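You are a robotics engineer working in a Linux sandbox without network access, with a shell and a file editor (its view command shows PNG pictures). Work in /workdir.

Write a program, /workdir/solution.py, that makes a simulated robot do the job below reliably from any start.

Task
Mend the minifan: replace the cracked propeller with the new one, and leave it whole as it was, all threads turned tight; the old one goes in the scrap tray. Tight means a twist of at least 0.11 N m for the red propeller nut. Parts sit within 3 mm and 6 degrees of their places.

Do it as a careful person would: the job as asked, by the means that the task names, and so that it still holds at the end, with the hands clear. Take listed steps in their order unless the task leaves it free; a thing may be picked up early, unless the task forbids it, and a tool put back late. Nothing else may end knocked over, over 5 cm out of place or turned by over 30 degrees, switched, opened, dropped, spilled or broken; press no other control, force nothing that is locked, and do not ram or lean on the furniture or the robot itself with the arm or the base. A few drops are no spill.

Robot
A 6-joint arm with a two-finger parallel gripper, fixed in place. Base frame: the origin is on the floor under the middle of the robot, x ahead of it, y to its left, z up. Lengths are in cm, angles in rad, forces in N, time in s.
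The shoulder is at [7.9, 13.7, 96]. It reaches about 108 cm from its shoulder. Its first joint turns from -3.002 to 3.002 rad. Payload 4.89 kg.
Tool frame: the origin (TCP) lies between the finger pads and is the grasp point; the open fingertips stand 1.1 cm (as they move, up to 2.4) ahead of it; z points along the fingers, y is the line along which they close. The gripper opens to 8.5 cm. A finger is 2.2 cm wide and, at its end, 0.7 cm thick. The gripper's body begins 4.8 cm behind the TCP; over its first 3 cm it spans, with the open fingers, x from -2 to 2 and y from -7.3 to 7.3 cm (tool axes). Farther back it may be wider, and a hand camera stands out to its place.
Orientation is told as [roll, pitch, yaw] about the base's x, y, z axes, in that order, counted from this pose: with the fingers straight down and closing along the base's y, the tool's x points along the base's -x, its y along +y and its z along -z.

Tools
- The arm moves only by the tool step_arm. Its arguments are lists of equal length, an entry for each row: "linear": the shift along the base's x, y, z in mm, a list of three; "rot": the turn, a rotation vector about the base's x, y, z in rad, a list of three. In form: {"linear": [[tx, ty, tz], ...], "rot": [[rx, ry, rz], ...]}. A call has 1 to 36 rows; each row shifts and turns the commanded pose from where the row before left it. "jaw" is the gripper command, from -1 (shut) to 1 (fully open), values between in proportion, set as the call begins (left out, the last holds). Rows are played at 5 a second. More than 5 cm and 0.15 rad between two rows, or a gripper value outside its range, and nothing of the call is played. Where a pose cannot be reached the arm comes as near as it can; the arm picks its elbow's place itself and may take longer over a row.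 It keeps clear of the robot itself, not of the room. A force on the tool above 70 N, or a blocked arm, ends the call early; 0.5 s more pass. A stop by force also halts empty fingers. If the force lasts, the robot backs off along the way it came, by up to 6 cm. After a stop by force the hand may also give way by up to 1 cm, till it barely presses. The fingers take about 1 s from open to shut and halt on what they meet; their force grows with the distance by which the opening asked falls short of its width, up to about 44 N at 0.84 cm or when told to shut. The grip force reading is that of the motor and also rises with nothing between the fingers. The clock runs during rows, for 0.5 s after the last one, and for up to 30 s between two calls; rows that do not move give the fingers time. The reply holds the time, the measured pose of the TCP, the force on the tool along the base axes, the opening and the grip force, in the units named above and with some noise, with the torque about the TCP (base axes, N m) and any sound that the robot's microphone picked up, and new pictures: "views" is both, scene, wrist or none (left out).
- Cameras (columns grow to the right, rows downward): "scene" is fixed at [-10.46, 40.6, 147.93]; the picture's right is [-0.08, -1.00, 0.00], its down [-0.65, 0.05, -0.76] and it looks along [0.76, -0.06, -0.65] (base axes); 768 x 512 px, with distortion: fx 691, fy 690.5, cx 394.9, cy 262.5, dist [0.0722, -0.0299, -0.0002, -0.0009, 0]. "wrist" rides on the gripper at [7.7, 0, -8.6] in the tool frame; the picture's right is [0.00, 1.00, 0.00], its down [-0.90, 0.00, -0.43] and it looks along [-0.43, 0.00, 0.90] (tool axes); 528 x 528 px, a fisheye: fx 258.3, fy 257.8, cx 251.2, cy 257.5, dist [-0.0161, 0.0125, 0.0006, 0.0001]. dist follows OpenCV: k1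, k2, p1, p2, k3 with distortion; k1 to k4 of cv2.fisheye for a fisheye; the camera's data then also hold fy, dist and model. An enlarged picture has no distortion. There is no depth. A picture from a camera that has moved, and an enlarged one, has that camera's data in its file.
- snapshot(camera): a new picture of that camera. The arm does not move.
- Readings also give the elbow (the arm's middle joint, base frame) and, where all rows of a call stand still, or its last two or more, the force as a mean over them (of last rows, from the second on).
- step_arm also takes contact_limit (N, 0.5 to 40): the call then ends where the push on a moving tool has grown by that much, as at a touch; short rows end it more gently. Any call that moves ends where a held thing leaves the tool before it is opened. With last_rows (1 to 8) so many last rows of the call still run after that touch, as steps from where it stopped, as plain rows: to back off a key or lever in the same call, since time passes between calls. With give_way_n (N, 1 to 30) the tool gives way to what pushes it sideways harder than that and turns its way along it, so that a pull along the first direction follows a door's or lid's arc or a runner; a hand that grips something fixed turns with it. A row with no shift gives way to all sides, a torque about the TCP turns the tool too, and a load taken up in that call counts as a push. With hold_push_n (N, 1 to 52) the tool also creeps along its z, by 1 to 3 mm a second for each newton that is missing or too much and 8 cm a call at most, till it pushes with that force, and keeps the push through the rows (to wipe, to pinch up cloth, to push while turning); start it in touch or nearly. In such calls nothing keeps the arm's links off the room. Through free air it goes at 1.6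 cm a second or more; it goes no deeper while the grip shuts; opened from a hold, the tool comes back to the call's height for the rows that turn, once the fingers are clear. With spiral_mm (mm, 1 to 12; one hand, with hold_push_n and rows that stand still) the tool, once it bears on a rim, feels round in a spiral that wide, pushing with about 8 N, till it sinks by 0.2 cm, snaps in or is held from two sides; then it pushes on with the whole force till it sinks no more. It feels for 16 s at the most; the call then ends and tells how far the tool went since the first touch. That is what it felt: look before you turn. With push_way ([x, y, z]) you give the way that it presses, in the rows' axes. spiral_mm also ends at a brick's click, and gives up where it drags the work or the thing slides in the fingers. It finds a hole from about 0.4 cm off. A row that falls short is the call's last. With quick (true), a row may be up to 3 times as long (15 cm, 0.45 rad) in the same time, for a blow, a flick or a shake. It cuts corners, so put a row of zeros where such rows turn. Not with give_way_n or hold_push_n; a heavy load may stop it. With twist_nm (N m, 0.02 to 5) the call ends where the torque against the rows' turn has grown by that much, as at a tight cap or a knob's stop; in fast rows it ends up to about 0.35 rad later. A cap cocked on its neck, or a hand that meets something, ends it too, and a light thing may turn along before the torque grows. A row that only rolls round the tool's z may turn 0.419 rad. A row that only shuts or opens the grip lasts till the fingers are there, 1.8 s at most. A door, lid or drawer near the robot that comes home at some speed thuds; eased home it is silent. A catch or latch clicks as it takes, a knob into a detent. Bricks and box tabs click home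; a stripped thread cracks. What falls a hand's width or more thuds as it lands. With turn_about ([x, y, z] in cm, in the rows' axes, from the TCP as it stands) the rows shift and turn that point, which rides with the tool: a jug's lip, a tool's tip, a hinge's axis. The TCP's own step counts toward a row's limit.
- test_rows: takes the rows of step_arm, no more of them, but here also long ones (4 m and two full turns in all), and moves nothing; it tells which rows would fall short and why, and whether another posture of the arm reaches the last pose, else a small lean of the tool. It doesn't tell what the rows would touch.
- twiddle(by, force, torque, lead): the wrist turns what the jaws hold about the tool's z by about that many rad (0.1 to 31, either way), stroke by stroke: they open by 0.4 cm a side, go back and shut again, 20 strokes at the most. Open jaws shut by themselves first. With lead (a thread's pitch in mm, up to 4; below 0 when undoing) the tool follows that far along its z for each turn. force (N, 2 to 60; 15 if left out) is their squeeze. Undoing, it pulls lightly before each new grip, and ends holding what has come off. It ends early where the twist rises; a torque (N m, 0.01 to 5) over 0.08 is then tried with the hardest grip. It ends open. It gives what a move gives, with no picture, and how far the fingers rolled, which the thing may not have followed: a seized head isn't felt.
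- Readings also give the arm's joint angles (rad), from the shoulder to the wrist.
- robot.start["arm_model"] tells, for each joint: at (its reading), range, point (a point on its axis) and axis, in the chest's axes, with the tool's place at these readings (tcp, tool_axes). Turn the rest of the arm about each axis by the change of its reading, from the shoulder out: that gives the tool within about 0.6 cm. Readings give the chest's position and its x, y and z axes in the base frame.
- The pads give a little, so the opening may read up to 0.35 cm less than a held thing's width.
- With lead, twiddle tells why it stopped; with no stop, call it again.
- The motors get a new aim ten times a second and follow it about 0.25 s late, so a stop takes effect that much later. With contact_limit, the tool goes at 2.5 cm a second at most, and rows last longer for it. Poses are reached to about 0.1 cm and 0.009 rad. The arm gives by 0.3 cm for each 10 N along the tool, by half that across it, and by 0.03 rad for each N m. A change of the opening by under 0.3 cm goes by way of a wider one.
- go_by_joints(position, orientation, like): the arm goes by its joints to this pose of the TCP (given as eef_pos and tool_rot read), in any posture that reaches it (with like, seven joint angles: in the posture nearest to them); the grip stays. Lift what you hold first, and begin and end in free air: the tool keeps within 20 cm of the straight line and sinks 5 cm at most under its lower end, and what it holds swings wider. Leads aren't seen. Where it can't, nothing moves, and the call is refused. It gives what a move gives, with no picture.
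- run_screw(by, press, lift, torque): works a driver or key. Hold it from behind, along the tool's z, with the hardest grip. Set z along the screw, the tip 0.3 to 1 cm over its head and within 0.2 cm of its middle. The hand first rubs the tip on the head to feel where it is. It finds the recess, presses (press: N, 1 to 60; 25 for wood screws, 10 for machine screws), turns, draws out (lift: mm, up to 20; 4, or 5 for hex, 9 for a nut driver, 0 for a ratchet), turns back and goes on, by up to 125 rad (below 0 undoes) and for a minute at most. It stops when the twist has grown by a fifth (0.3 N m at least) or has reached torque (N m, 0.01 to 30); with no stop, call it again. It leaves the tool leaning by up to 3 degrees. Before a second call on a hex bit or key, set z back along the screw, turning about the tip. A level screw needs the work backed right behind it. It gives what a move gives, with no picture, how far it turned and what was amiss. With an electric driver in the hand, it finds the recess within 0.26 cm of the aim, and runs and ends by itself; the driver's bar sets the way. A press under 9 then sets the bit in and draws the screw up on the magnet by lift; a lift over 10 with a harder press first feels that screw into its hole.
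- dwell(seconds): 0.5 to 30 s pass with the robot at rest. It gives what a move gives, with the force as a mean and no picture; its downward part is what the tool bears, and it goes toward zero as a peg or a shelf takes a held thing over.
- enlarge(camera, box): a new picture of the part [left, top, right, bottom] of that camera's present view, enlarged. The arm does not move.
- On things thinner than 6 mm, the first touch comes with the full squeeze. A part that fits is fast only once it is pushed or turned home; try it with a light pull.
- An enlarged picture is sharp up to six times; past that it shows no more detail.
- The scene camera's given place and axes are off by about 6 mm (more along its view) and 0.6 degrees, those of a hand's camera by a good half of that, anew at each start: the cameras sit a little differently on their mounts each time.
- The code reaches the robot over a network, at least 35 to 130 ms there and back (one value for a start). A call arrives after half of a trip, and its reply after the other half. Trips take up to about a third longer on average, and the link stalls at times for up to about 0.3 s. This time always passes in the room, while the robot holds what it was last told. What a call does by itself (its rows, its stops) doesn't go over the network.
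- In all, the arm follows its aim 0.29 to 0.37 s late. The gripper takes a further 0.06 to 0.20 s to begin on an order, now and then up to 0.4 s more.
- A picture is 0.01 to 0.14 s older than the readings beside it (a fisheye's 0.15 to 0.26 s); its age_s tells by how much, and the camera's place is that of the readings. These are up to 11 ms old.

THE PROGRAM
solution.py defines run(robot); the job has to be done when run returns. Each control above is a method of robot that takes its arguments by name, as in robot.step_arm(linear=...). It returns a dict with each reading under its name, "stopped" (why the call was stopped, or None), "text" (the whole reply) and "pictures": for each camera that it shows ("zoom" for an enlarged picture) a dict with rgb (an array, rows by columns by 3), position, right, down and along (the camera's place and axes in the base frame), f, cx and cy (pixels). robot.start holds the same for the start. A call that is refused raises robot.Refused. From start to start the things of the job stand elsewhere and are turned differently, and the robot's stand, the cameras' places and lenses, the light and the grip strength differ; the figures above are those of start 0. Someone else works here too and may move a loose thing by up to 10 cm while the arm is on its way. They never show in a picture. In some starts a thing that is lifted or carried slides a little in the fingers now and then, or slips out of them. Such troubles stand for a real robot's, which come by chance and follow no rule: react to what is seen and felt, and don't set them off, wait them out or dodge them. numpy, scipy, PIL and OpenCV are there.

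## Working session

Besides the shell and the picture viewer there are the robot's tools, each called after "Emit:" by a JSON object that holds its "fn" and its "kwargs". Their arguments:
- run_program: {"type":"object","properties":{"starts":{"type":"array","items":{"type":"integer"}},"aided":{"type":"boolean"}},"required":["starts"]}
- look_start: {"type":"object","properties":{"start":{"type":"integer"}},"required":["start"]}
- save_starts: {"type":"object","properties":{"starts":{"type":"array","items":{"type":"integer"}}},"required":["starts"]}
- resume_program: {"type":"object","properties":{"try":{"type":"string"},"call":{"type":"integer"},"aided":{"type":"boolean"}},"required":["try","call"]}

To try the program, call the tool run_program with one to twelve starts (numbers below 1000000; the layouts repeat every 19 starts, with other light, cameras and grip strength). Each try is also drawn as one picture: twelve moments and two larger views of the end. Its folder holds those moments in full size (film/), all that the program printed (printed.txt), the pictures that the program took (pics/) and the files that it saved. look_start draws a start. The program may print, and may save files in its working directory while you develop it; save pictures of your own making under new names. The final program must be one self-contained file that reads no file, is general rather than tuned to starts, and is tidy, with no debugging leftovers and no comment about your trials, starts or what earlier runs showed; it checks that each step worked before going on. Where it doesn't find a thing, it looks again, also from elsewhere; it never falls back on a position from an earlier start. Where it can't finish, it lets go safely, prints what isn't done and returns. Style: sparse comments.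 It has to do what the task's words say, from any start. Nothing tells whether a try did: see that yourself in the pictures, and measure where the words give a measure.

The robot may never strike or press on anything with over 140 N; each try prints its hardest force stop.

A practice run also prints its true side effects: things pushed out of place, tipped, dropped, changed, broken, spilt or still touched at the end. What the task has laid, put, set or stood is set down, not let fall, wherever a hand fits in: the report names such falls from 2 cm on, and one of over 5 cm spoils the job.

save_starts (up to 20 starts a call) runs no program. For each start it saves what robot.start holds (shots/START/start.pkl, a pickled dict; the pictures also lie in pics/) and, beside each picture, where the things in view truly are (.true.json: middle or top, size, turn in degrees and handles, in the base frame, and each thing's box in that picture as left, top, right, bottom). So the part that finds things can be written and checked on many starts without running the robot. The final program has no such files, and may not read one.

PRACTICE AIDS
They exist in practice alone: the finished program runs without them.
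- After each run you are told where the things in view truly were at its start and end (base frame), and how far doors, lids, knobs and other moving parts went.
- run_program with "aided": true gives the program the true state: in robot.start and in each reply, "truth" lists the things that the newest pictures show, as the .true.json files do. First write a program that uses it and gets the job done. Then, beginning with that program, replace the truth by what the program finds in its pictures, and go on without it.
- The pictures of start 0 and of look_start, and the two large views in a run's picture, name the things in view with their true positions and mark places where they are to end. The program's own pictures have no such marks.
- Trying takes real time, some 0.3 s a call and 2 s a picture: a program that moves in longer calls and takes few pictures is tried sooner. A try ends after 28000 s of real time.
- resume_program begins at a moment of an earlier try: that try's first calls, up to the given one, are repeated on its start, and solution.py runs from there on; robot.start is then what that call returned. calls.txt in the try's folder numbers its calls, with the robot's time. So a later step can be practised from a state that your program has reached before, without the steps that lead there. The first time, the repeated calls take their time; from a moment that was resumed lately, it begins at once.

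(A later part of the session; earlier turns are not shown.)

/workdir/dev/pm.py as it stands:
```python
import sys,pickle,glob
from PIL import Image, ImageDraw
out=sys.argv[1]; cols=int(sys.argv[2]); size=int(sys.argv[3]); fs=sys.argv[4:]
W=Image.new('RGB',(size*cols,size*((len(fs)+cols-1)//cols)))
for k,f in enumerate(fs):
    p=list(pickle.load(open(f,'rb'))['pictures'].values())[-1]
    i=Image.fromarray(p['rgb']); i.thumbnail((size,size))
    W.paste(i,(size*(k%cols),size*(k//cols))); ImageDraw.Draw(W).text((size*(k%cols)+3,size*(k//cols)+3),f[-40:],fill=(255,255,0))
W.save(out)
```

View /workdir/start0/pics/000_scene.png

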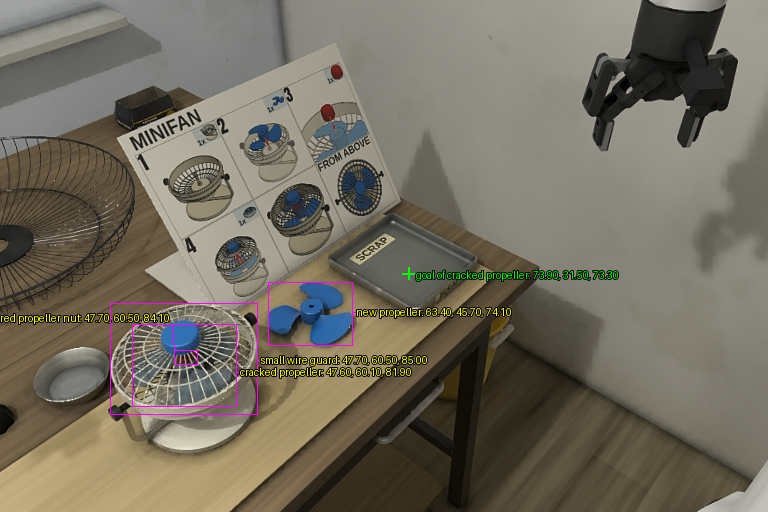

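```bash
cd /workdir/runs/010_start1; python ../../dev/pm.py /tmp/m1.png 4 480 002_overview.pkl 011_ov.pkl 016_ov.pkl 021_trayview.pkl 027_overtray.pkl 030_shaftwide.pkl 037_lost.pkl 051_shaft_heldw.pkl 052_aim.pkl 060_held_b_red.pkl 069_fan_held.pkl 070_guard_aim.pkl; cut -c1-230 ../010_start2/printed.txt | sed -n '61,400p' | grep -v '^PIC' | sed -e 's/, /,/g' | cut -c1-170 | awk 'NR>50' | head -120
```

```text
go 157.8 [74.57,39.4,102.37] [0.004,0.0,0.782] F [0.9,-0.5,0.2] T [-0.02,0.0,-0.01] w 8.5 g 0.1  ['mean force: [0.26,-0.16,-0.09]']
go 160.1 [57.9,64.26,92.98] [0.002,0.002,0.79] F [0.9,-0.5,0.2] T [-0.06,0.04,0.0] w 8.5 g 0.0  []
go 161.7 [64.07,69.45,90.23] [0.004,0.0,0.79] F [0.5,-0.2,-0.8] T [-0.03,-0.02,-0.02] w 8.5 g 0.0  ['mean force: [-0.48,-0.68,0.6]']
go 163.4 [58.32,64.62,87.89] [0.0,-0.004,0.782] F [-0.2,-0.3,0.4] T [0.01,0.01,-0.03] w 4.81 g 0.0  ['mean force: [-0.58,-0.31,-0.37]']
go 165.5 [58.45,64.12,84.77] [-0.009,0.002,0.782] F [-0.4,0.6,0.1] T [-0.01,0.02,-0.02] w 4.81 g 0.2  []
go 166.6 [58.24,64.08,84.48] [0.0,-0.002,0.79] F [0.1,1.1,1.1] T [-0.02,-0.04,0.02] w 4.81 g 0.1  []
go 167.7 [58.16,64.04,84.48] [0.003,0.005,0.782] F [-0.4,1.3,0.1] T [0.02,-0.01,0.0] w 4.81 g 0.1  []
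go 168.7 [58.23,64.08,84.47] [0.0,-0.002,0.782] F [0.6,-0.8,0.8] T [-0.02,-0.02,0.02] w 4.81 g 0.0  []
go 169.8 [58.16,64.27,84.59] [0.0,-0.002,0.791] F [0.1,-0.4,0.0] T [0.03,0.01,0.03] w 4.81 g 0.0  []
jaw 171.1 [58.29,64.23,84.57] [-0.004,-0.002,0.791] F [1.9,-2.0,-0.1] T [-0.05,-0.04,-0.01] w 3.4 g 26.1  ['mean force: [1.06,-1.13,0.41]']
go 173.2 [58.39,64.16,87.96] [0.0,-0.002,0.791] F [-0.8,0.0,-0.4] T [0.0,-0.01,-0.03] w 3.4 g 26.2  []
go 174.0 [58.41,64.17,87.97] [0.0,-0.002,0.791] F [0.0,-0.3,-0.7] T [-0.02,0.0,0.01] w 3.4 g 25.8  ['mean force: [0.26,-0.12,-0.12]']
HELD cracked propeller [-0.06 -0.1  -1.47] -42.0 0
go 175.0 [58.3,64.12,89.62] [0.0,-0.002,0.791] F [0.2,0.6,-1.2] T [-0.03,-0.03,0.0] w 3.4 g 26.0  []
go 177.5 [84.54,35.27,89.4] [0.0,0.0,0.784] F [0.4,-0.5,-0.2] T [0.01,0.0,0.04] w 3.4 g 25.9  []
go 178.3 [84.49,35.34,89.38] [0.0,0.002,0.784] F [-0.1,-0.5,-0.7] T [0.01,-0.02,0.03] w 3.4 g 25.2  ['mean force: [-0.16,0.04,-0.21]']
HELD cracked propeller [-0.03 -0.07 -1.48] -43.0 0
go 179.8 [84.71,35.2,78.18] [-0.002,0.002,0.784] F [-0.7,0.8,-1.0] T [0.0,-0.04,0.01] w 3.4 g 25.6  []
go 181.8 [84.47,35.1,77.18] [0.0,0.002,0.784] F [0.7,-0.6,-0.3] T [-0.02,-0.01,0.0] w 3.4 g 25.4 stopped in row 7: the force on the tool changed by as much as was asked; 
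jaw 183.1 [84.47,35.1,77.18] [0.0,0.002,0.784] F [0.3,0.5,-0.2] T [0.0,0.01,0.01] w 4.78 g 0.0  ['mean force: [-0.08,-0.15,-0.02]']
go 184.2 [84.37,35.05,82.26] [-0.002,0.002,0.784] F [-0.4,-1.0,0.6] T [0.0,0.01,0.0] w 4.78 g 0.1  []
go 185.4 [84.54,35.32,92.8] [-0.002,0.002,0.784] F [-0.2,-0.5,-1.2] T [-0.01,-0.01,0.0] w 4.78 g 0.0  []
go 188.4 [63.82,69.54,91.24] [0.003,-0.002,0.783] F [-0.4,0.1,0.2] T [0.02,-0.01,0.02] w 4.78 g 0.1  ['mean force: [-0.92,0.3,0.5]']
go 189.7 [63.65,69.29,93.05] [0.0,-0.009,0.784] F [-0.3,-0.2,0.0] T [-0.01,0.0,0.01] w 4.78 g 0.1  []
go 191.8 [68.03,42.75,93.56] [0.005,0.007,0.784] F [0.2,1.4,0.4] T [0.0,0.01,0.03] w 4.78 g 0.0  []
go 193.5 [72.75,48.2,82.34] [0.0,0.0,0.784] F [-0.2,0.3,-1.0] T [0.0,-0.03,0.01] w 4.78 g 0.0  ['mean force: [0.5,0.58,-0.73]']
go 195.0 [67.52,42.96,79.95] [0.0,0.002,0.792] F [-1.0,-1.0,0.1] T [0.05,-0.02,0.0] w 4.78 g 0.1  ['mean force: [-0.36,-0.68,-0.49]']
go 197.1 [67.73,43.03,76.72] [0.0,0.001,0.784] F [0.6,0.5,0.0] T [0.0,0.01,0.03] w 4.78 g 0.0  []
go 198.1 [67.67,42.89,76.83] [0.0,0.001,0.784] F [-0.5,0.1,-0.5] T [-0.03,-0.03,-0.01] w 4.78 g 0.1  []
jaw 199.4 [67.66,42.89,76.84] [0.0,0.001,0.784] F [0.0,-0.7,0.5] T [0.0,0.0,-0.01] w 3.36 g 25.4  ['mean force: [-0.02,-0.31,0.07]']
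go 200.3 [67.66,42.89,76.84] [0.0,0.001,0.784] F [0.0,-0.1,-0.3] T [0.02,0.02,-0.01] w 3.36 g 25.6  ['mean force: [-0.18,-0.21,0.18]']
HELD new propeller [ 0.01  0.03 -1.54] 141.0 0
go 201.7 [67.56,43.07,89.67] [-0.002,-0.002,0.784] F [0.1,-0.4,-0.2] T [0.03,-0.01,0.0] w 3.36 g 25.4  []
go 203.8 [63.88,69.83,88.93] [-0.002,-0.002,0.784] F [0.4,0.0,0.1] T [0.03,0.01,-0.03] w 3.36 g 26.1  []
go 204.6 [63.89,69.83,89.0] [-0.002,-0.003,0.784] F [-0.4,1.4,0.5] T [0.0,0.03,0.06] w 3.36 g 26.4  ['mean force: [-0.02,-0.26,-0.35]']
HELD new propeller [-0.01 -0.01 -1.5 ] 143.0 0
go 206.3 [58.31,64.01,88.49] [0.0,0.0,0.784] F [0.3,0.3,-0.6] T [-0.01,-0.01,0.0] w 3.36 g 25.2  []
go 207.4 [58.37,64.12,88.34] [0.0,0.0,0.784] F [0.2,0.0,1.2] T [-0.03,0.0,0.01] w 3.36 g 25.8  []
go 211.2 [58.24,64.06,84.67] [0.0,0.0,0.784] F [-0.4,1.3,0.0] T [-0.01,0.02,-0.01] w 3.36 g 26.3 stopped in row 15: the force on the tool changed by as much as was asked;
go 212.1 [58.24,64.04,84.67] [0.001,-0.002,0.784] F [-0.7,1.7,0.4] T [0.04,0.02,0.0] w 3.36 g 26.1  ['mean force: [-0.21,2.92,0.13]']
HELD new propeller [ 0.04  0.08 -1.57] 143.0 0
jaw 213.5 [58.19,63.94,84.67] [0.001,-0.002,0.792] F [-0.7,-0.8,0.6] T [-0.03,-0.03,0.01] w 4.88 g 0.0  ['mean force: [0.14,1.04,-0.2]']
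go 214.5 [58.17,63.64,90.71] [0.001,-0.002,0.792] F [-0.3,0.5,-0.3] T [-0.01,-0.02,-0.01] w 4.88 g 0.1  []
go 216.3 [63.71,69.42,91.51] [0.0,-0.002,0.784] F [0.3,0.2,0.6] T [0.02,0.02,-0.01] w 4.88 g 0.2  ['mean force: [-0.44,-0.11,0.51]']
go 217.5 [63.71,69.41,91.5] [0.0,-0.002,0.784] F [-0.2,0.9,-0.7] T [0.03,-0.03,0.01] w 4.88 g 0.0  ['out of reach,approached as far as the arm can: row 1 (row 1: joint 3 
go 220.2 [43.42,65.14,92.58] [0.0,0.0,0.784] F [-0.1,-1.1,-0.8] T [0.0,0.02,0.01] w 4.88 g 0.1  []
go 221.6 [47.65,69.16,84.31] [-0.003,0.011,0.782] F [-2.7,0.4,1.9] T [-0.06,-0.03,-0.01] w 4.83 g 0.1 stopped in row 5: the force on the tool passed its limit at 70 N (th
go 223.2 [43.41,64.64,78.79] [0.004,0.002,0.787] F [-0.7,-1.1,0.0] T [0.0,-0.01,0.03] w 4.27 g 0.1  ['mean force: [-0.11,-0.17,-0.82]','stops so far: 1,the hardest at 70 
go 225.2 [43.26,64.84,75.55] [-0.001,-0.006,0.787] F [-0.2,0.2,-0.2] T [-0.01,0.0,0.02] w 4.27 g 0.1  ['stops so far: 1,the hardest at 70 N']
go 227.2 [43.38,64.78,75.76] [0.003,0.003,0.787] F [0.1,0.3,0.0] T [-0.01,0.02,0.03] w 4.27 g 0.2  ['stops so far: 1,the hardest at 70 N']
jaw 228.6 [43.39,64.78,75.76] [0.003,0.003,0.787] F [-0.1,-0.5,0.0] T [0.02,-0.03,0.0] w 2.56 g 26.1  ['mean force: [0.07,-0.09,-0.06]','stops so far: 1,the hardest at 70
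go 229.5 [43.39,64.78,75.76] [0.003,0.003,0.787] F [0.3,0.0,0.0] T [-0.02,-0.01,-0.02] w 2.56 g 25.7  ['mean force: [-0.06,0.0,0.09]','stops so far: 1,the hardest at 70 N
HELD red propeller nut [ 0.01  0.02 -0.96] -119.0 0
go 230.9 [43.45,64.71,89.22] [0.003,0.002,0.787] F [0.3,1.0,0.5] T [-0.01,-0.01,0.02] w 2.56 g 25.9  ['stops so far: 1,the hardest at 70 N']
go 232.3 [58.24,64.98,88.9] [-0.002,0.0,0.78] F [-0.2,0.0,0.2] T [-0.03,0.01,0.01] w 2.56 g 25.9  ['stops so far: 1,the hardest at 70 N']
go 233.2 [58.22,64.98,88.86] [-0.002,-0.002,0.78] F [-0.1,-0.1,-0.4] T [-0.03,0.03,0.02] w 2.56 g 25.8  ['mean force: [-0.05,-0.09,0.02]','stops so far: 1,the hardest at 
HELD red propeller nut [-0.02 -0.08 -0.56] -120.0 0
spin 235.5 [58.12,65.26,88.92] [-0.003,0.005,-2.751] F [0.6,0.2,0.0] T [-0.04,-0.01,0.02] w 2.56 g 26.5  ['stops so far: 1,the hardest at 70 N']
go 236.4 [58.12,65.25,88.91] [-0.003,0.005,-2.753] F [0.0,-0.2,-0.2] T [0.01,0.02,-0.01] w 2.56 g 26.1  ['mean force: [0.29,0.23,-0.36]','stops so far: 1,the hardest at 7
HELD red propeller nut [-0.02  0.05 -0.61] 37.0 0
go 237.6 [58.18,65.08,87.44] [-0.003,0.005,-2.753] F [-0.3,0.2,0.2] T [0.02,0.0,0.0] w 2.56 g 25.5  ['stops so far: 1,the hardest at 70 N']
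go 241.0 [58.08,65.12,86.22] [-0.004,0.007,-2.753] F [0.9,0.9,-0.3] T [-0.02,-0.03,0.0] w 2.56 g 25.7 stopped in row 14: the force on the tool changed by as much as was a
go 241.9 [58.09,65.13,86.22] [0.0,0.0,-2.753] F [0.8,-0.5,-0.9] T [0.13,0.01,-0.01] w 2.56 g 25.8  ['mean force: [-0.01,0.09,-0.76]','stops so far: 1,the hardest at 70 N'
HELD red propeller nut [ 0.01  0.07 -0.62] 37.0 0
spin 245.4 [58.09,65.14,86.12] [0.0,-0.002,-2.068] F [-1.1,2.9,0.7] T [0.16,0.09,0.04] w 2.56 g 25.2  ['stops so far: 1,the hardest at 70 N']
jaw 246.7 [58.12,65.04,86.14] [0.0,-0.002,-2.068] F [0.2,0.0,0.0] T [0.0,-0.01,0.0] w 4.24 g 0.0  ['mean force: [0.28,0.78,-0.14]','stops so far: 1,the hardest at 70 N']
spin 250.5 [57.99,65.1,86.1] [0.003,0.002,-2.746] F [-0.1,0.9,-0.3] T [-0.01,0.01,0.0] w 4.24 g 0.0  ['stops so far: 1,the hardest at 70 N']
jaw 251.8 [57.99,65.11,86.11] [0.003,0.002,-2.747] F [-0.5,0.3,-0.1] T [-0.03,-0.02,0.01] w 2.56 g 25.4  ['mean force: [-0.03,0.3,-0.04]','stops so far: 1,the hardest at 
spin 255.2 [58.04,65.04,86.04] [0.002,-0.002,-2.066] F [0.9,0.6,3.2] T [0.07,0.17,-0.01] w 2.56 g 25.7  ['stops so far: 1,the hardest at 70 N']
jaw 256.5 [58.04,65.05,85.92] [0.004,-0.002,-2.068] F [-0.2,-0.6,0.5] T [0.01,0.01,-0.02] w 4.2 g 0.1  ['mean force: [0.09,0.08,0.85]','stops so far: 1,the hardest at 70 
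spin 260.2 [58.07,65.16,85.98] [0.002,0.003,-2.744] F [0.7,-0.1,0.0] T [0.02,0.01,-0.02] w 4.2 g 0.0  ['stops so far: 1,the hardest at 70 N']
jaw 262.3 [58.08,65.14,85.98] [0.002,0.004,-2.745] F [0.3,-0.9,0.2] T [0.01,0.0,-0.03] w 2.58 g 25.5  ['mean force: [0.0,-0.23,0.07]','stops so far: 1,the hardest at 70 N
spin 265.8 [58.11,65.16,85.92] [0.004,-0.003,-2.065] F [-3.4,-1.8,2.4] T [-0.01,0.23,0.02] w 2.58 g 26.1  ['stops so far: 1,the hardest at 70 N']
jaw 267.4 [58.11,65.16,85.93] [0.004,-0.004,-2.066] F [-0.3,-0.9,0.6] T [0.01,-0.01,0.0] w 4.17 g 0.2  ['mean force: [0.0,0.05,0.11]','stops so far: 1,the hardest at 70 N
spin 271.1 [58.03,65.09,85.75] [0.007,0.003,-2.742] F [0.2,0.4,0.7] T [0.04,-0.02,-0.03] w 4.17 g 0.0  ['stops so far: 1,the hardest at 70 N']
jaw 272.4 [58.03,65.1,85.77] [0.009,0.003,-2.744] F [0.2,0.7,0.7] T [0.03,-0.01,-0.01] w 2.54 g 25.7  ['mean force: [-0.02,0.06,-0.1]','stops so far: 1,the hardest at 70 
spin 275.9 [58.09,65.03,85.68] [0.004,-0.009,-2.065] F [-0.3,-2.4,0.6] T [-0.04,0.19,0.04] w 2.54 g 25.2  ['stops so far: 1,the hardest at 70 N']
jaw 277.1 [58.05,65.11,85.64] [0.011,-0.004,-2.065] F [0.3,-0.4,-0.5] T [0.03,-0.01,0.02] w 4.25 g 0.1  ['mean force: [0.59,-0.63,-0.02]','stops so far: 1,the hardest at 
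spin 280.8 [58.13,65.11,85.68] [0.009,0.005,-2.738] F [-1.1,-0.3,0.6] T [-0.01,0.0,-0.01] w 4.25 g 0.1  ['stops so far: 1,the hardest at 70 N']
jaw 282.1 [58.15,65.07,85.68] [0.009,0.005,-2.738] F [0.3,-0.6,0.3] T [-0.01,-0.01,0.03] w 2.54 g 25.6  ['mean force: [0.63,-0.76,0.32]','stops so far: 1,the hardest at 7
spin 285.6 [58.15,65.1,85.6] [0.004,-0.005,-2.058] F [0.8,-0.9,-0.3] T [0.01,0.18,0.05] w 2.54 g 25.7  ['stops so far: 1,the hardest at 70 N']
jaw 287.2 [58.14,65.07,85.57] [0.01,0.002,-2.058] F [-0.4,0.5,-0.6] T [0.0,-0.01,0.02] w 4.14 g 0.0  ['mean force: [0.47,0.1,-0.06]','stops so far: 1,the hardest at 70 N'
spin 290.7 [58.12,65.17,85.46] [0.005,0.003,-2.744] F [0.4,0.6,-0.5] T [-0.01,-0.02,-0.01] w 4.14 g 0.1  ['stops so far: 1,the hardest at 70 N']
jaw 292.0 [58.14,65.1,85.52] [0.007,0.002,-2.745] F [1.6,-2.6,0.5] T [-0.05,0.01,0.03] w 2.61 g 25.9  ['mean force: [0.49,-1.83,0.23]','stops so far: 1,the hardest at 70 
spin 298.9 [58.16,65.09,85.47] [-0.004,0.0,-0.334] F [0.3,-0.6,0.5] T [0.04,-0.01,-0.08] w 2.61 g 25.8 stopped in row 26: the torque grew by the amount asked; the command
spin 300.1 [58.15,65.08,85.48] [-0.003,0.0,-0.353] F [2.3,2.7,0.6] T [-0.14,0.06,0.04] w 2.61 g 25.6  ['stops so far: 1,the hardest at 70 N']
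spin 301.2 [58.15,65.08,85.48] [-0.002,0.002,-0.377] F [-0.3,3.1,2.3] T [0.07,0.03,0.09] w 2.61 g 26.2  ['stops so far: 1,the hardest at 70 N']
spin 302.2 [58.15,65.07,85.48] [0.0,0.002,-0.403] F [0.1,2.5,0.9] T [0.02,0.0,0.02] w 2.61 g 25.4  ['stops so far: 1,the hardest at 70 N']
spin 303.3 [58.15,65.07,85.48] [0.0,0.002,-0.429] F [1.0,0.2,0.5] T [0.01,0.01,0.04] w 2.61 g 26.4  ['stops so far: 1,the hardest at 70 N']
spin 304.4 [58.15,65.07,85.48] [0.0,0.002,-0.452] F [0.8,-0.7,0.3] T [0.04,0.02,0.01] w 2.61 g 26.0  ['stops so far: 1,the hardest at 70 N']
spin 305.5 [58.15,65.07,85.49] [0.0,0.002,-0.478] F [0.9,-0.1,0.0] T [-0.02,0.03,-0.03] w 2.61 g 25.9  ['stops so far: 1,the hardest at 70 N']
spin 306.6 [58.16,65.08,85.49] [0.0,0.003,-0.501] F [-2.4,-1.9,0.3] T [0.02,0.0,0.06] w 2.61 g 25.8  ['stops so far: 1,the hardest at 70 N']
spin 307.6 [58.17,65.08,85.49] [0.0,0.004,-0.529] F [-3.9,-1.4,0.3] T [0.04,-0.04,0.03] w 2.61 g 26.4  ['stops so far: 1,the hardest at 70 N']
spin 308.7 [58.16,65.08,85.49] [0.0,0.004,-0.55] F [0.0,0.5,-0.3] T [0.02,-0.02,0.02] w 2.61 g 25.6  ['stops so far: 1,the hardest at 70 N']
spin 309.8 [58.16,65.08,85.49] [0.0,0.0,-0.576] F [-0.1,0.2,-0.2] T [0.21,-0.02,0.01] w 2.61 g 25.9  ['stops so far: 1,the hardest at 70 N']
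spin 310.9 [58.16,65.08,85.49] [0.0,0.0,-0.602] F [0.1,0.0,-0.5] T [0.02,0.03,0.03] w 2.61 g 25.5  ['stops so far: 1,the hardest at 70 N']
spin 311.9 [58.16,65.08,85.49] [0.0,0.0,-0.628] F [0.4,-0.2,-1.0] T [-0.02,-0.01,0.01] w 2.61 g 25.5  ['stops so far: 1,the hardest at 70 N']
spin 313.9 [58.16,65.09,85.49] [0.0,0.0,-0.65] F [-0.3,-0.3,-0.9] T [-0.01,0.01,0.0] w 2.61 g 25.8  ['stops so far: 1,the hardest at 70 N']
spin 315.0 [58.16,65.09,85.49] [-0.001,0.0,-0.675] F [0.3,-0.1,0.2] T [0.03,0.01,0.03] w 2.61 g 25.9  ['stops so far: 1,the hardest at 70 N']
spin 316.0 [58.16,65.09,85.49] [-0.002,0.0,-0.703] F [0.1,0.3,-0.5] T [0.0,0.02,0.04] w 2.61 g 25.4  ['stops so far: 1,the hardest at 70 N']
spin 317.1 [58.16,65.09,85.49] [-0.002,0.0,-0.73] F [-0.4,-0.9,0.1] T [-0.01,-0.01,0.02] w 2.61 g 26.0  ['stops so far: 1,the hardest at 70 N']
spin 318.2 [58.16,65.09,85.49] [-0.001,0.0,-0.756] F [0.6,-0.4,0.1] T [-0.01,0.05,0.02] w 2.61 g 25.8  ['stops so far: 1,the hardest at 70 N']
spin 319.3 [58.17,65.09,85.49] [-0.002,0.0,-0.779] F [1.3,-0.7,0.7] T [-0.03,0.0,0.03] w 2.61 g 25.5  ['stops so far: 1,the hardest at 70 N']
spin 320.4 [58.17,65.09,85.49] [-0.003,0.0,-0.799] F [-0.1,0.1,0.4] T [-0.01,-0.01,0.04] w 2.61 g 25.9  ['stops so far: 1,the hardest at 70 N']
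spin 321.4 [58.18,65.11,85.49] [-0.004,0.0,-0.827] F [-3.6,-2.4,0.4] T [-0.04,0.01,0.05] w 2.61 g 25.8  ['stops so far: 1,the hardest at 70 N']
spin 322.5 [58.17,65.11,85.49] [-0.003,0.0,-0.853] F [0.1,-1.3,-0.4] T [0.04,0.01,0.02] w 2.61 g 25.8  ['stops so far: 1,the hardest at 70 N']
spin 323.6 [58.17,65.1,85.49] [-0.002,0.002,-0.879] F [-0.6,2.7,-0.4] T [0.05,-0.01,0.01] w 2.61 g 26.0  ['stops so far: 1,the hardest at 70 N']
spin 324.7 [58.17,65.09,85.48] [0.0,0.002,-0.902] F [-0.3,3.9,0.2] T [-0.04,0.02,0.01] w 2.61 g 26.0  ['stops so far: 1,the hardest at 70 N']
spin 325.8 [58.17,65.08,85.48] [0.002,0.004,-0.922] F [0.5,3.4,-0.3] T [0.04,-0.04,0.06] w 2.61 g 25.2  ['stops so far: 1,the hardest at 70 N']
spin 326.8 [58.17,65.08,85.48] [0.004,0.004,-0.95] F [3.4,1.9,0.5] T [-0.01,-0.01,0.02] w 2.61 g 25.5  ['stops so far: 1,the hardest at 70 N']
jaw 329.0 [58.09,65.04,85.56] [-0.005,0.005,-0.949] F [0.2,-0.4,0.1] T [0.0,0.0,0.01] w 4.19 g 0.1  ['mean force: [0.21,0.16,-0.37]','stops so far: 1,the hardest at 70 N'
go 330.1 [58.11,65.13,91.54] [-0.005,0.005,-0.949] F [-0.1,-0.9,-0.5] T [-0.01,0.01,0.01] w 4.19 g 0.1  ['stops so far: 1,the hardest at 70 N']
spin 331.7 [58.23,65.15,91.49] [0.009,0.003,0.735] F [0.2,0.1,0.3] T [0.0,-0.02,0.02] w 4.19 g 0.0  ['stops so far: 1,the hardest at 70 N']
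go 332.7 [58.14,65.11,92.99] [0.007,0.004,0.731] F [-0.4,0.1,0.5] T [-0.01,-0.03,0.02] w 4.19 g 0.0  ['stops so far: 1,the hardest at 70 N']
go 334.5 [40.43,78.93,93.25] [0.0,-0.003,0.785] F [0.2,0.3,-0.1] T [0.01,-0.02,0.02] w 4.19 g 0.0  ['stops so far: 1,the hardest at 70 N']
go 335.9 [44.51,83.02,86.81] [0.002,-0.007,0.785] F [0.2,0.8,0.2] T [-0.01,-0.02,0.02] w 4.19 g 0.0  ['out of reach,approached as far as the arm can: row 3 (row 3: joint 
go 337.6 [40.43,79.1,81.78] [0.002,-0.004,0.786] F [-0.3,-0.6,0.5] T [0.03,-0.02,-0.01] w 6.48 g 0.0  ['mean force: [0.0,-0.2,-0.73]','stops so far: 1,the hardest at 70 N
go 339.8 [40.68,79.07,78.2] [-0.007,0.002,0.786] F [-0.2,-0.3,0.2] T [0.0,0.0,0.01] w 6.48 g 0.1  ['stops so far: 1,the hardest at 70 N']
go 340.9 [40.62,78.92,78.2] [0.002,-0.002,0.785] F [-1.2,-1.1,-0.1] T [0.02,-0.03,-0.04] w 6.48 g 0.1  ['stops so far: 1,the hardest at 70 N']
go 342.0 [40.38,78.96,78.32] [0.002,-0.002,0.785] F [-0.4,-0.6,-0.6] T [0.02,-0.01,0.01] w 6.48 g 0.1  ['stops so far: 1,the hardest at 70 N']
```

View /tmp/m1.png

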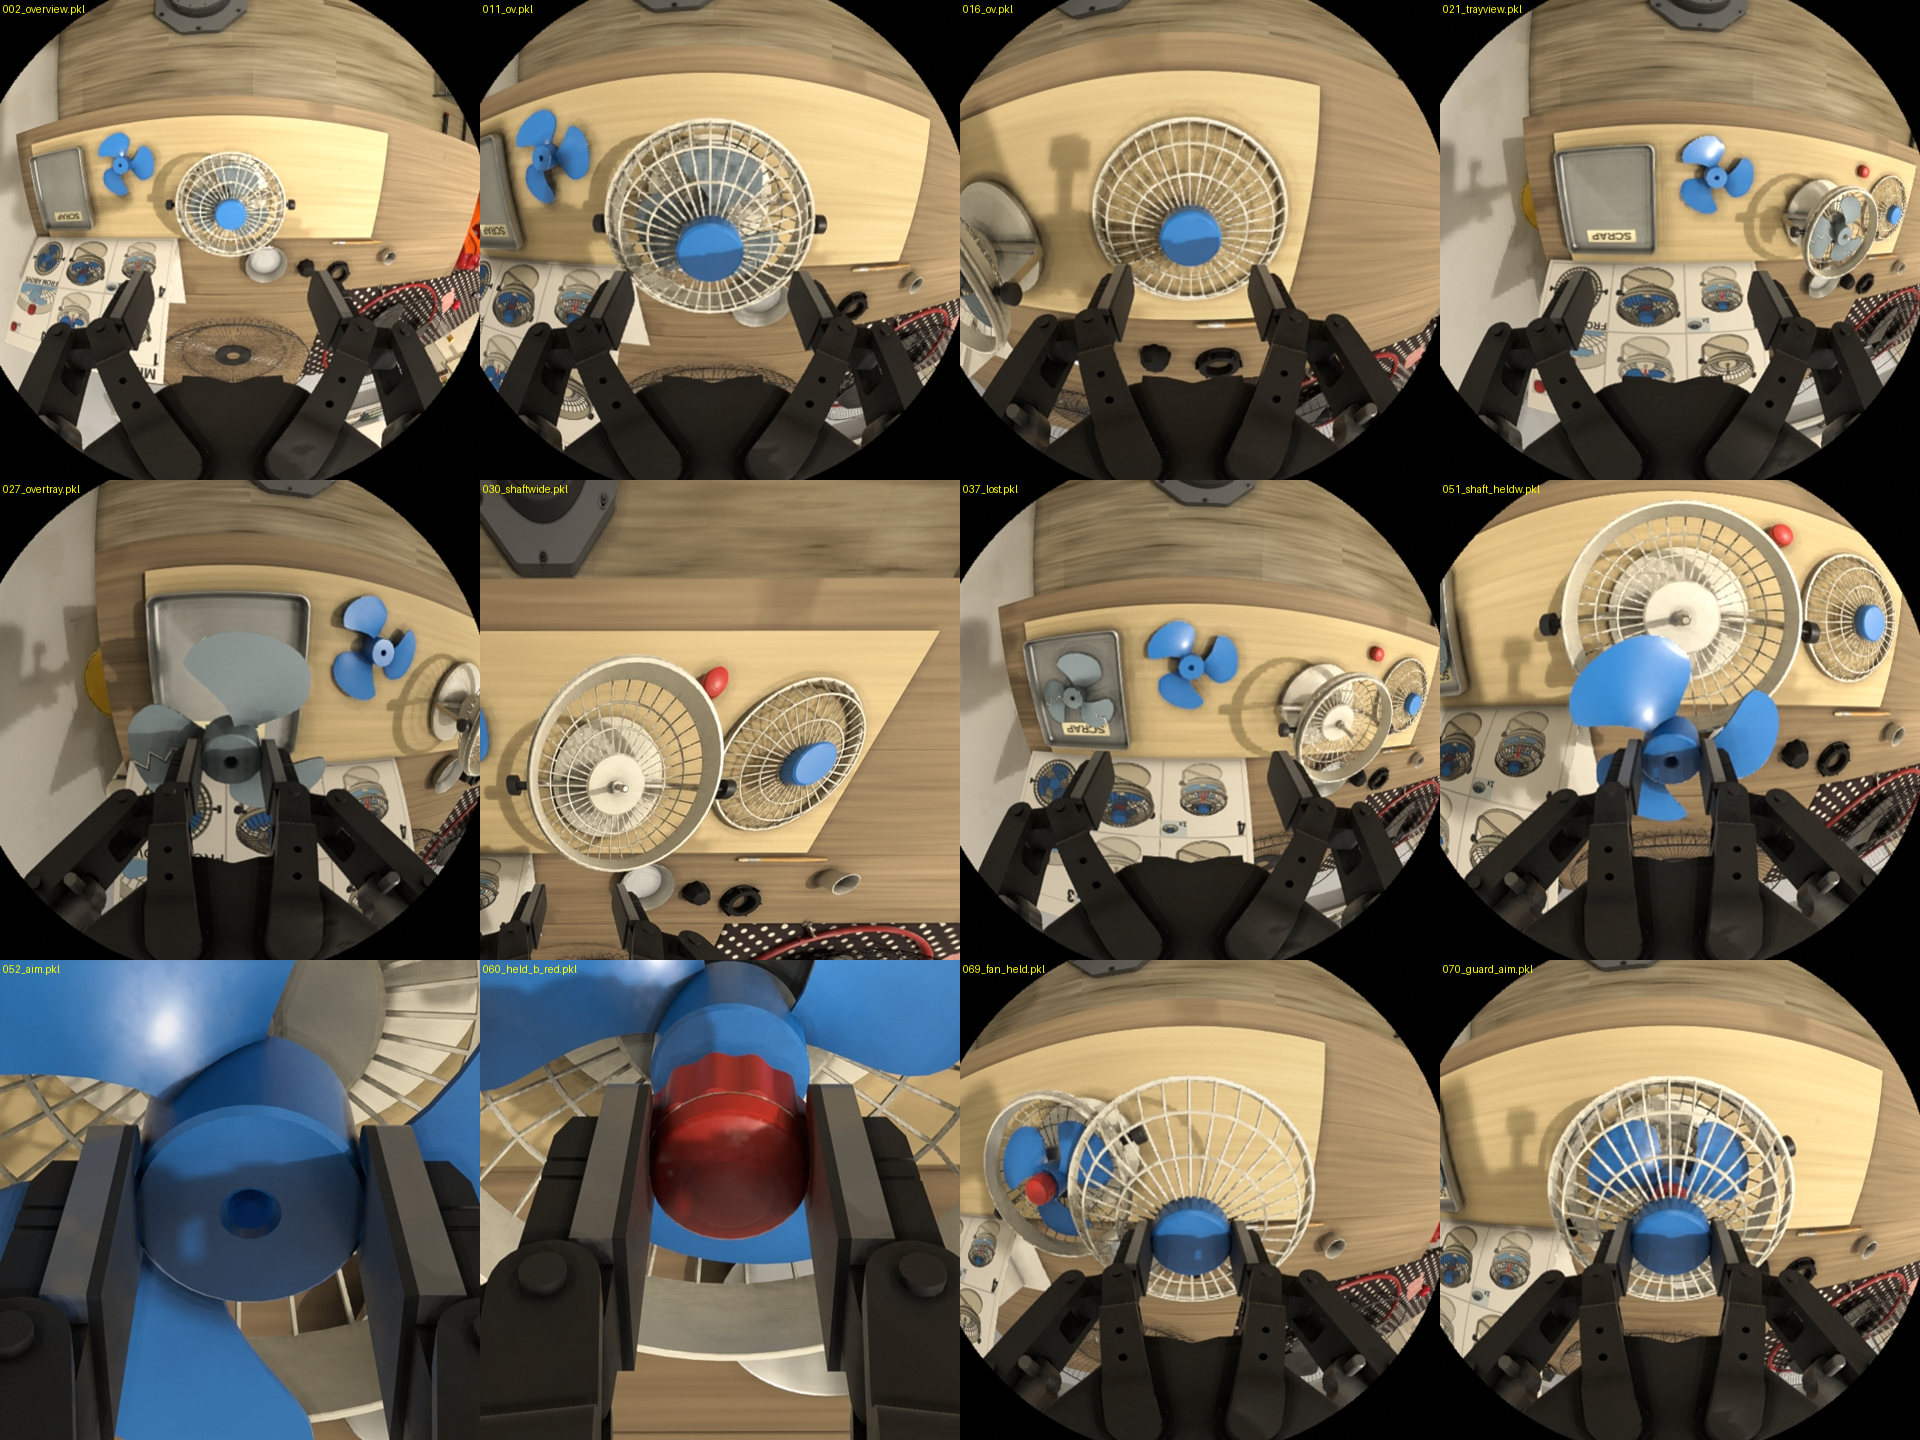

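```bash
cd /workdir/runs/010_start1; grep -v '^PIC' printed.txt | sed -e 's/, /,/g' | cut -c1-200 | tail -42 | head -36; grep -h -o "stopped in row.*" ../00[2-9]*/printed.txt | sed -e 's/row [0-9]*/row N/' | cut -c1-260 | sort | uniq -c | sort -rn | head -12; head -c 1500 calls.txt
```

```text
spin 344.2 [48.77,74.11,85.94] [-0.005,0.003,-1.911] F [-0.3,3.0,0.1] T [0.02,-0.07,0.05] w 2.59 g 33.0  []
jaw 346.5 [48.78,74.15,85.99] [-0.009,0.001,-1.911] F [-0.1,-0.6,-0.1] T [-0.05,-0.01,0.0] w 4.19 g 0.0  ['mean force: [-0.43,0.33,-0.75]']
spin 350.0 [48.81,74.13,86.06] [-0.01,-0.005,-2.594] F [-0.1,0.6,0.2] T [0.0,-0.01,-0.01] w 4.19 g 0.1  []
jaw 351.5 [48.74,74.08,86.07] [-0.01,-0.005,-2.595] F [0.2,-0.4,0.3] T [-0.02,-0.03,0.0] w 2.58 g 32.5  ['mean force: [-0.08,-0.42,0.22]']
spin 359.3 [48.74,74.08,85.94] [-0.005,0.002,-1.913] F [-0.2,-0.6,-0.1] T [0.01,-0.04,0.04] w 2.55 g 32.9  []
jaw 360.4 [48.74,74.08,85.94] [-0.005,0.002,-1.913] F [0.0,0.8,-0.2] T [0.01,0.03,-0.01] w 4.15 g 0.0  ['mean force: [-0.41,-0.36,-0.25]']
spin 364.2 [48.72,74.08,85.99] [-0.007,-0.004,-2.595] F [0.3,0.0,0.6] T [-0.03,-0.03,0.02] w 4.2 g 0.0  []
jaw 365.7 [48.73,74.1,86.01] [-0.007,-0.004,-2.595] F [-0.3,1.7,0.6] T [0.03,0.03,0.02] w 2.56 g 33.0  ['mean force: [-0.09,0.54,0.14]']
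spin 368.3 [48.73,74.13,85.99] [-0.004,-0.007,2.334] F [0.2,0.5,0.3] T [0.03,0.07,-0.1] w 2.56 g 32.8 stopped in row 11: the torque grew by the amount asked; the commanded pose is now the meas []
spin 369.6 [48.73,74.13,85.99] [-0.004,-0.007,2.327] F [0.5,-0.5,0.4] T [0.02,-0.03,0.13] w 2.56 g 32.6  []
spin 370.7 [48.73,74.13,85.99] [-0.004,-0.008,2.304] F [0.7,1.1,0.0] T [0.01,-0.02,0.16] w 2.56 g 32.8  []
spin 371.8 [48.73,74.13,85.98] [-0.003,-0.009,2.278] F [0.4,-0.4,-0.4] T [-0.03,0.03,0.17] w 2.56 g 32.9  []
spin 372.9 [48.73,74.13,85.98] [-0.003,-0.007,2.253] F [0.7,-0.2,0.2] T [-0.01,-0.01,0.16] w 2.56 g 32.7  []
spin 374.1 [48.73,74.13,85.98] [-0.003,-0.007,2.227] F [-0.7,0.0,0.1] T [-0.01,-0.06,0.2] w 2.56 g 32.8  []
spin 375.2 [48.73,74.13,85.98] [-0.004,-0.007,2.206] F [0.2,0.0,0.3] T [-0.04,-0.01,0.18] w 2.56 g 32.9  []
spin 376.4 [48.73,74.13,85.98] [-0.003,-0.007,2.177] F [0.2,0.5,0.5] T [0.01,-0.03,0.18] w 2.56 g 32.7  []
spin 377.5 [48.73,74.13,85.98] [-0.003,-0.007,2.156] F [0.3,0.0,0.3] T [0.01,-0.03,0.26] w 2.56 g 32.6  []
jaw 378.8 [48.72,74.13,85.98] [-0.004,-0.007,2.147] F [-0.2,0.4,1.0] T [-0.02,0.03,0.01] w 4.24 g 0.2  ['mean force: [0.28,-0.17,-0.04]']
go 380.0 [48.75,74.02,91.96] [-0.005,-0.007,2.147] F [0.6,-0.2,0.2] T [0.01,-0.01,0.0] w 4.24 g 0.1  []
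spin 381.5 [48.71,74.13,91.97] [0.003,-0.005,0.887] F [-0.2,-0.5,-0.8] T [0.03,0.0,-0.03] w 4.24 g 0.0  []
go 382.6 [48.68,74.14,93.04] [0.003,-0.005,0.89] F [-0.7,-0.2,-0.2] T [-0.02,0.02,-0.01] w 4.24 g 0.1  []
go 384.6 [33.68,85.74,92.99] [0.004,-0.007,0.787] F [-0.1,-0.3,-0.3] T [0.02,0.02,0.0] w 4.24 g 0.1  []
go 385.6 [33.76,85.75,92.81] [0.002,-0.005,0.787] F [-0.5,0.1,-0.9] T [0.0,0.02,-0.04] w 4.24 g 0.0  ['out of reach,approached as far as the arm can: row 1 (row 1: joint 3 at its end (1 is at the shou
go 387.4 [33.8,85.83,81.77] [0.002,-0.002,0.787] F [0.1,-0.3,-0.4] T [-0.01,0.02,0.03] w 6.56 g 0.1  ['mean force: [0.14,0.48,-0.69]']
go 389.6 [33.61,85.86,78.33] [0.002,-0.002,0.787] F [0.5,-0.1,-0.2] T [-0.04,-0.02,0.0] w 6.56 g 0.0  []
go 390.8 [33.61,85.74,78.33] [0.002,-0.002,0.787] F [0.2,-0.4,-0.7] T [-0.01,0.02,0.01] w 6.56 g 0.0  []
go 391.9 [33.72,85.76,78.26] [-0.007,0.004,0.779] F [-0.1,-0.2,-0.7] T [-0.01,0.01,-0.01] w 6.56 g 0.1  []
jaw 394.1 [33.71,85.76,78.26] [-0.005,0.003,0.779] F [-0.2,-0.6,0.8] T [0.02,0.07,0.07] w 4.39 g 32.5  ['mean force: [-0.23,-0.22,0.4]']
go 395.1 [33.71,85.76,78.26] [-0.005,0.003,0.779] F [0.9,0.7,0.1] T [0.02,-0.03,0.01] w 4.39 g 31.9  ['mean force: [-0.1,-0.27,0.14]']
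HELD small wire guard [-0.01  0.04 -0.96] -44.0 0
go 396.5 [33.65,85.68,91.47] [-0.005,0.003,0.779] F [-0.3,-0.6,-0.7] T [0.01,0.0,0.0] w 4.39 g 32.4  []
go 397.8 [39.73,83.77,91.56] [0.002,-0.002,0.778] F [0.1,-0.3,-0.8] T [-0.03,-0.02,0.02] w 4.39 g 31.9  ['out of reach,approached as far as the arm can: row 2 (row 2: joint 3 at its end (1 is at the s
go 398.8 [39.72,83.77,91.53] [0.002,-0.002,0.778] F [-0.5,-0.4,-0.5] T [-0.01,0.01,-0.03] w 4.39 g 32.6  ['mean force: [-0.05,-0.22,-0.6]']
HELD small wire guard [-0.02  0.03 -0.83] -44.0 0
go 400.4 [48.75,74.13,91.24] [0.002,0.0,0.778] F [0.3,-1.0,-0.6] T [0.02,0.01,0.02] w 4.39 g 32.2  []
go 401.5 [48.65,74.16,89.84] [0.0,0.0,0.787] F [-0.2,-0.7,-1.1] T [0.0,0.03,-0.04] w 4.39 g 32.8  []
      2 stopped in row N: the force on the tool changed by as much as was asked; the commanded pose now lies on the row's line, as far along as the tool got ["stopped in row 9: the force on the tool changed by as much as was asked; the commanded pose now lies on the r
      1 stopped in row N: the force on the tool changed by as much as was asked; the commanded pose now lies on the row's line, as far along as the tool got ['mean force: [-0.74, -1.38, -0.24]', "stopped in row 5: the force on the tool changed by as much as was asked;
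      1 stopped in row N: the force on the tool changed by as much as was asked; the commanded pose now lies on the row's line, as far along as the tool got ["stopped in row 4: the force on the tool changed by as much as was asked; the commanded pose now lies on the r
      1 stopped in row N: the force on the tool changed by as much as was asked; the commanded pose now lies on the row's line, as far along as the tool got ["joints allow a turn about the tool's z of: [2.618, -3.316]", "stopped in row 10: the force on the tool change
1 3.2 s step_arm
2 3.2 s snapshot
3 4.4 s step_arm
4 4.5 s enlarge
5 5.7 s step_arm
6 5.8 s enlarge
7 8.9 s step_arm
8 9.0 s enlarge
9 10.3 s step_arm
10 10.4 s enlarge
11 11.3 s step_arm
12 11.4 s enlarge
13 12.4 s step_arm
14 12.4 s enlarge
15 17.4 s step_arm
16 17.5 s enlarge
17 20.6 s step_arm
18 20.7 s enlarge
19 20.8 s snapshot
20 21.9 s step_arm
21 22.9 s step_arm
22 24.1 s step_arm
23 24.2 s enlarge
24 25.8 s step_arm
25 25.9 s enlarge
26 28.1 s step_arm
27 29.3 s step_arm
28 31.5 s step_arm
29 32.4 s step_arm
30 32.5 s enlarge
31 33.4 s step_arm
32 35.5 s step_arm
33 36.4 s step_arm
34 36.6 s enlarge
35 37.9 s step_arm
36 40.1 s step_arm
37 41.4 s step_arm
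38 42.9 s step_arm
39 42.9 s snapshot
40 44.3 s step_arm
41 46.3 s step_arm
42 47.5 s step_arm
43 47.5 s enlarge
44 49.2 s step_arm
45 49.3 s enlarge
46 51.5 s step_arm
47 52.6 s step_arm
48 54.1 s step_arm
49 55.5 s step_arm
50 57.6 s step_arm
51 59.1 s step_arm
52 61.5 s step_arm
53 64.8 s step_arm
54 66.3 s step_arm
55 67.2 s step_arm
56 69.4 s step_arm
57 73.1 s step_arm
58 74.7 s step_arm
59 78.2 s step_arm
60 79.5 s step_arm
61 80.6 s step_arm
62 81.9 s step_arm
63 85.5 s step_arm
64 86.8 s step_arm
65 90.4 s step_arm
66 91.8 s step_arm
67 92.7 s step_arm
68 94.5 s step_arm
69 98.2 s step_arm
70 99.5 s step_arm
71 103.1 s step_arm
72 104.2 s step_arm
73 105.1 s step_arm
74 106.5 s step_arm
75 110.2 s step_arm
76 111.5 s step_arm
77 115.1 s step_arm
78 116.3 s step_arm
79 117.3 s step_arm
80 118.6 s step_arm
8
```

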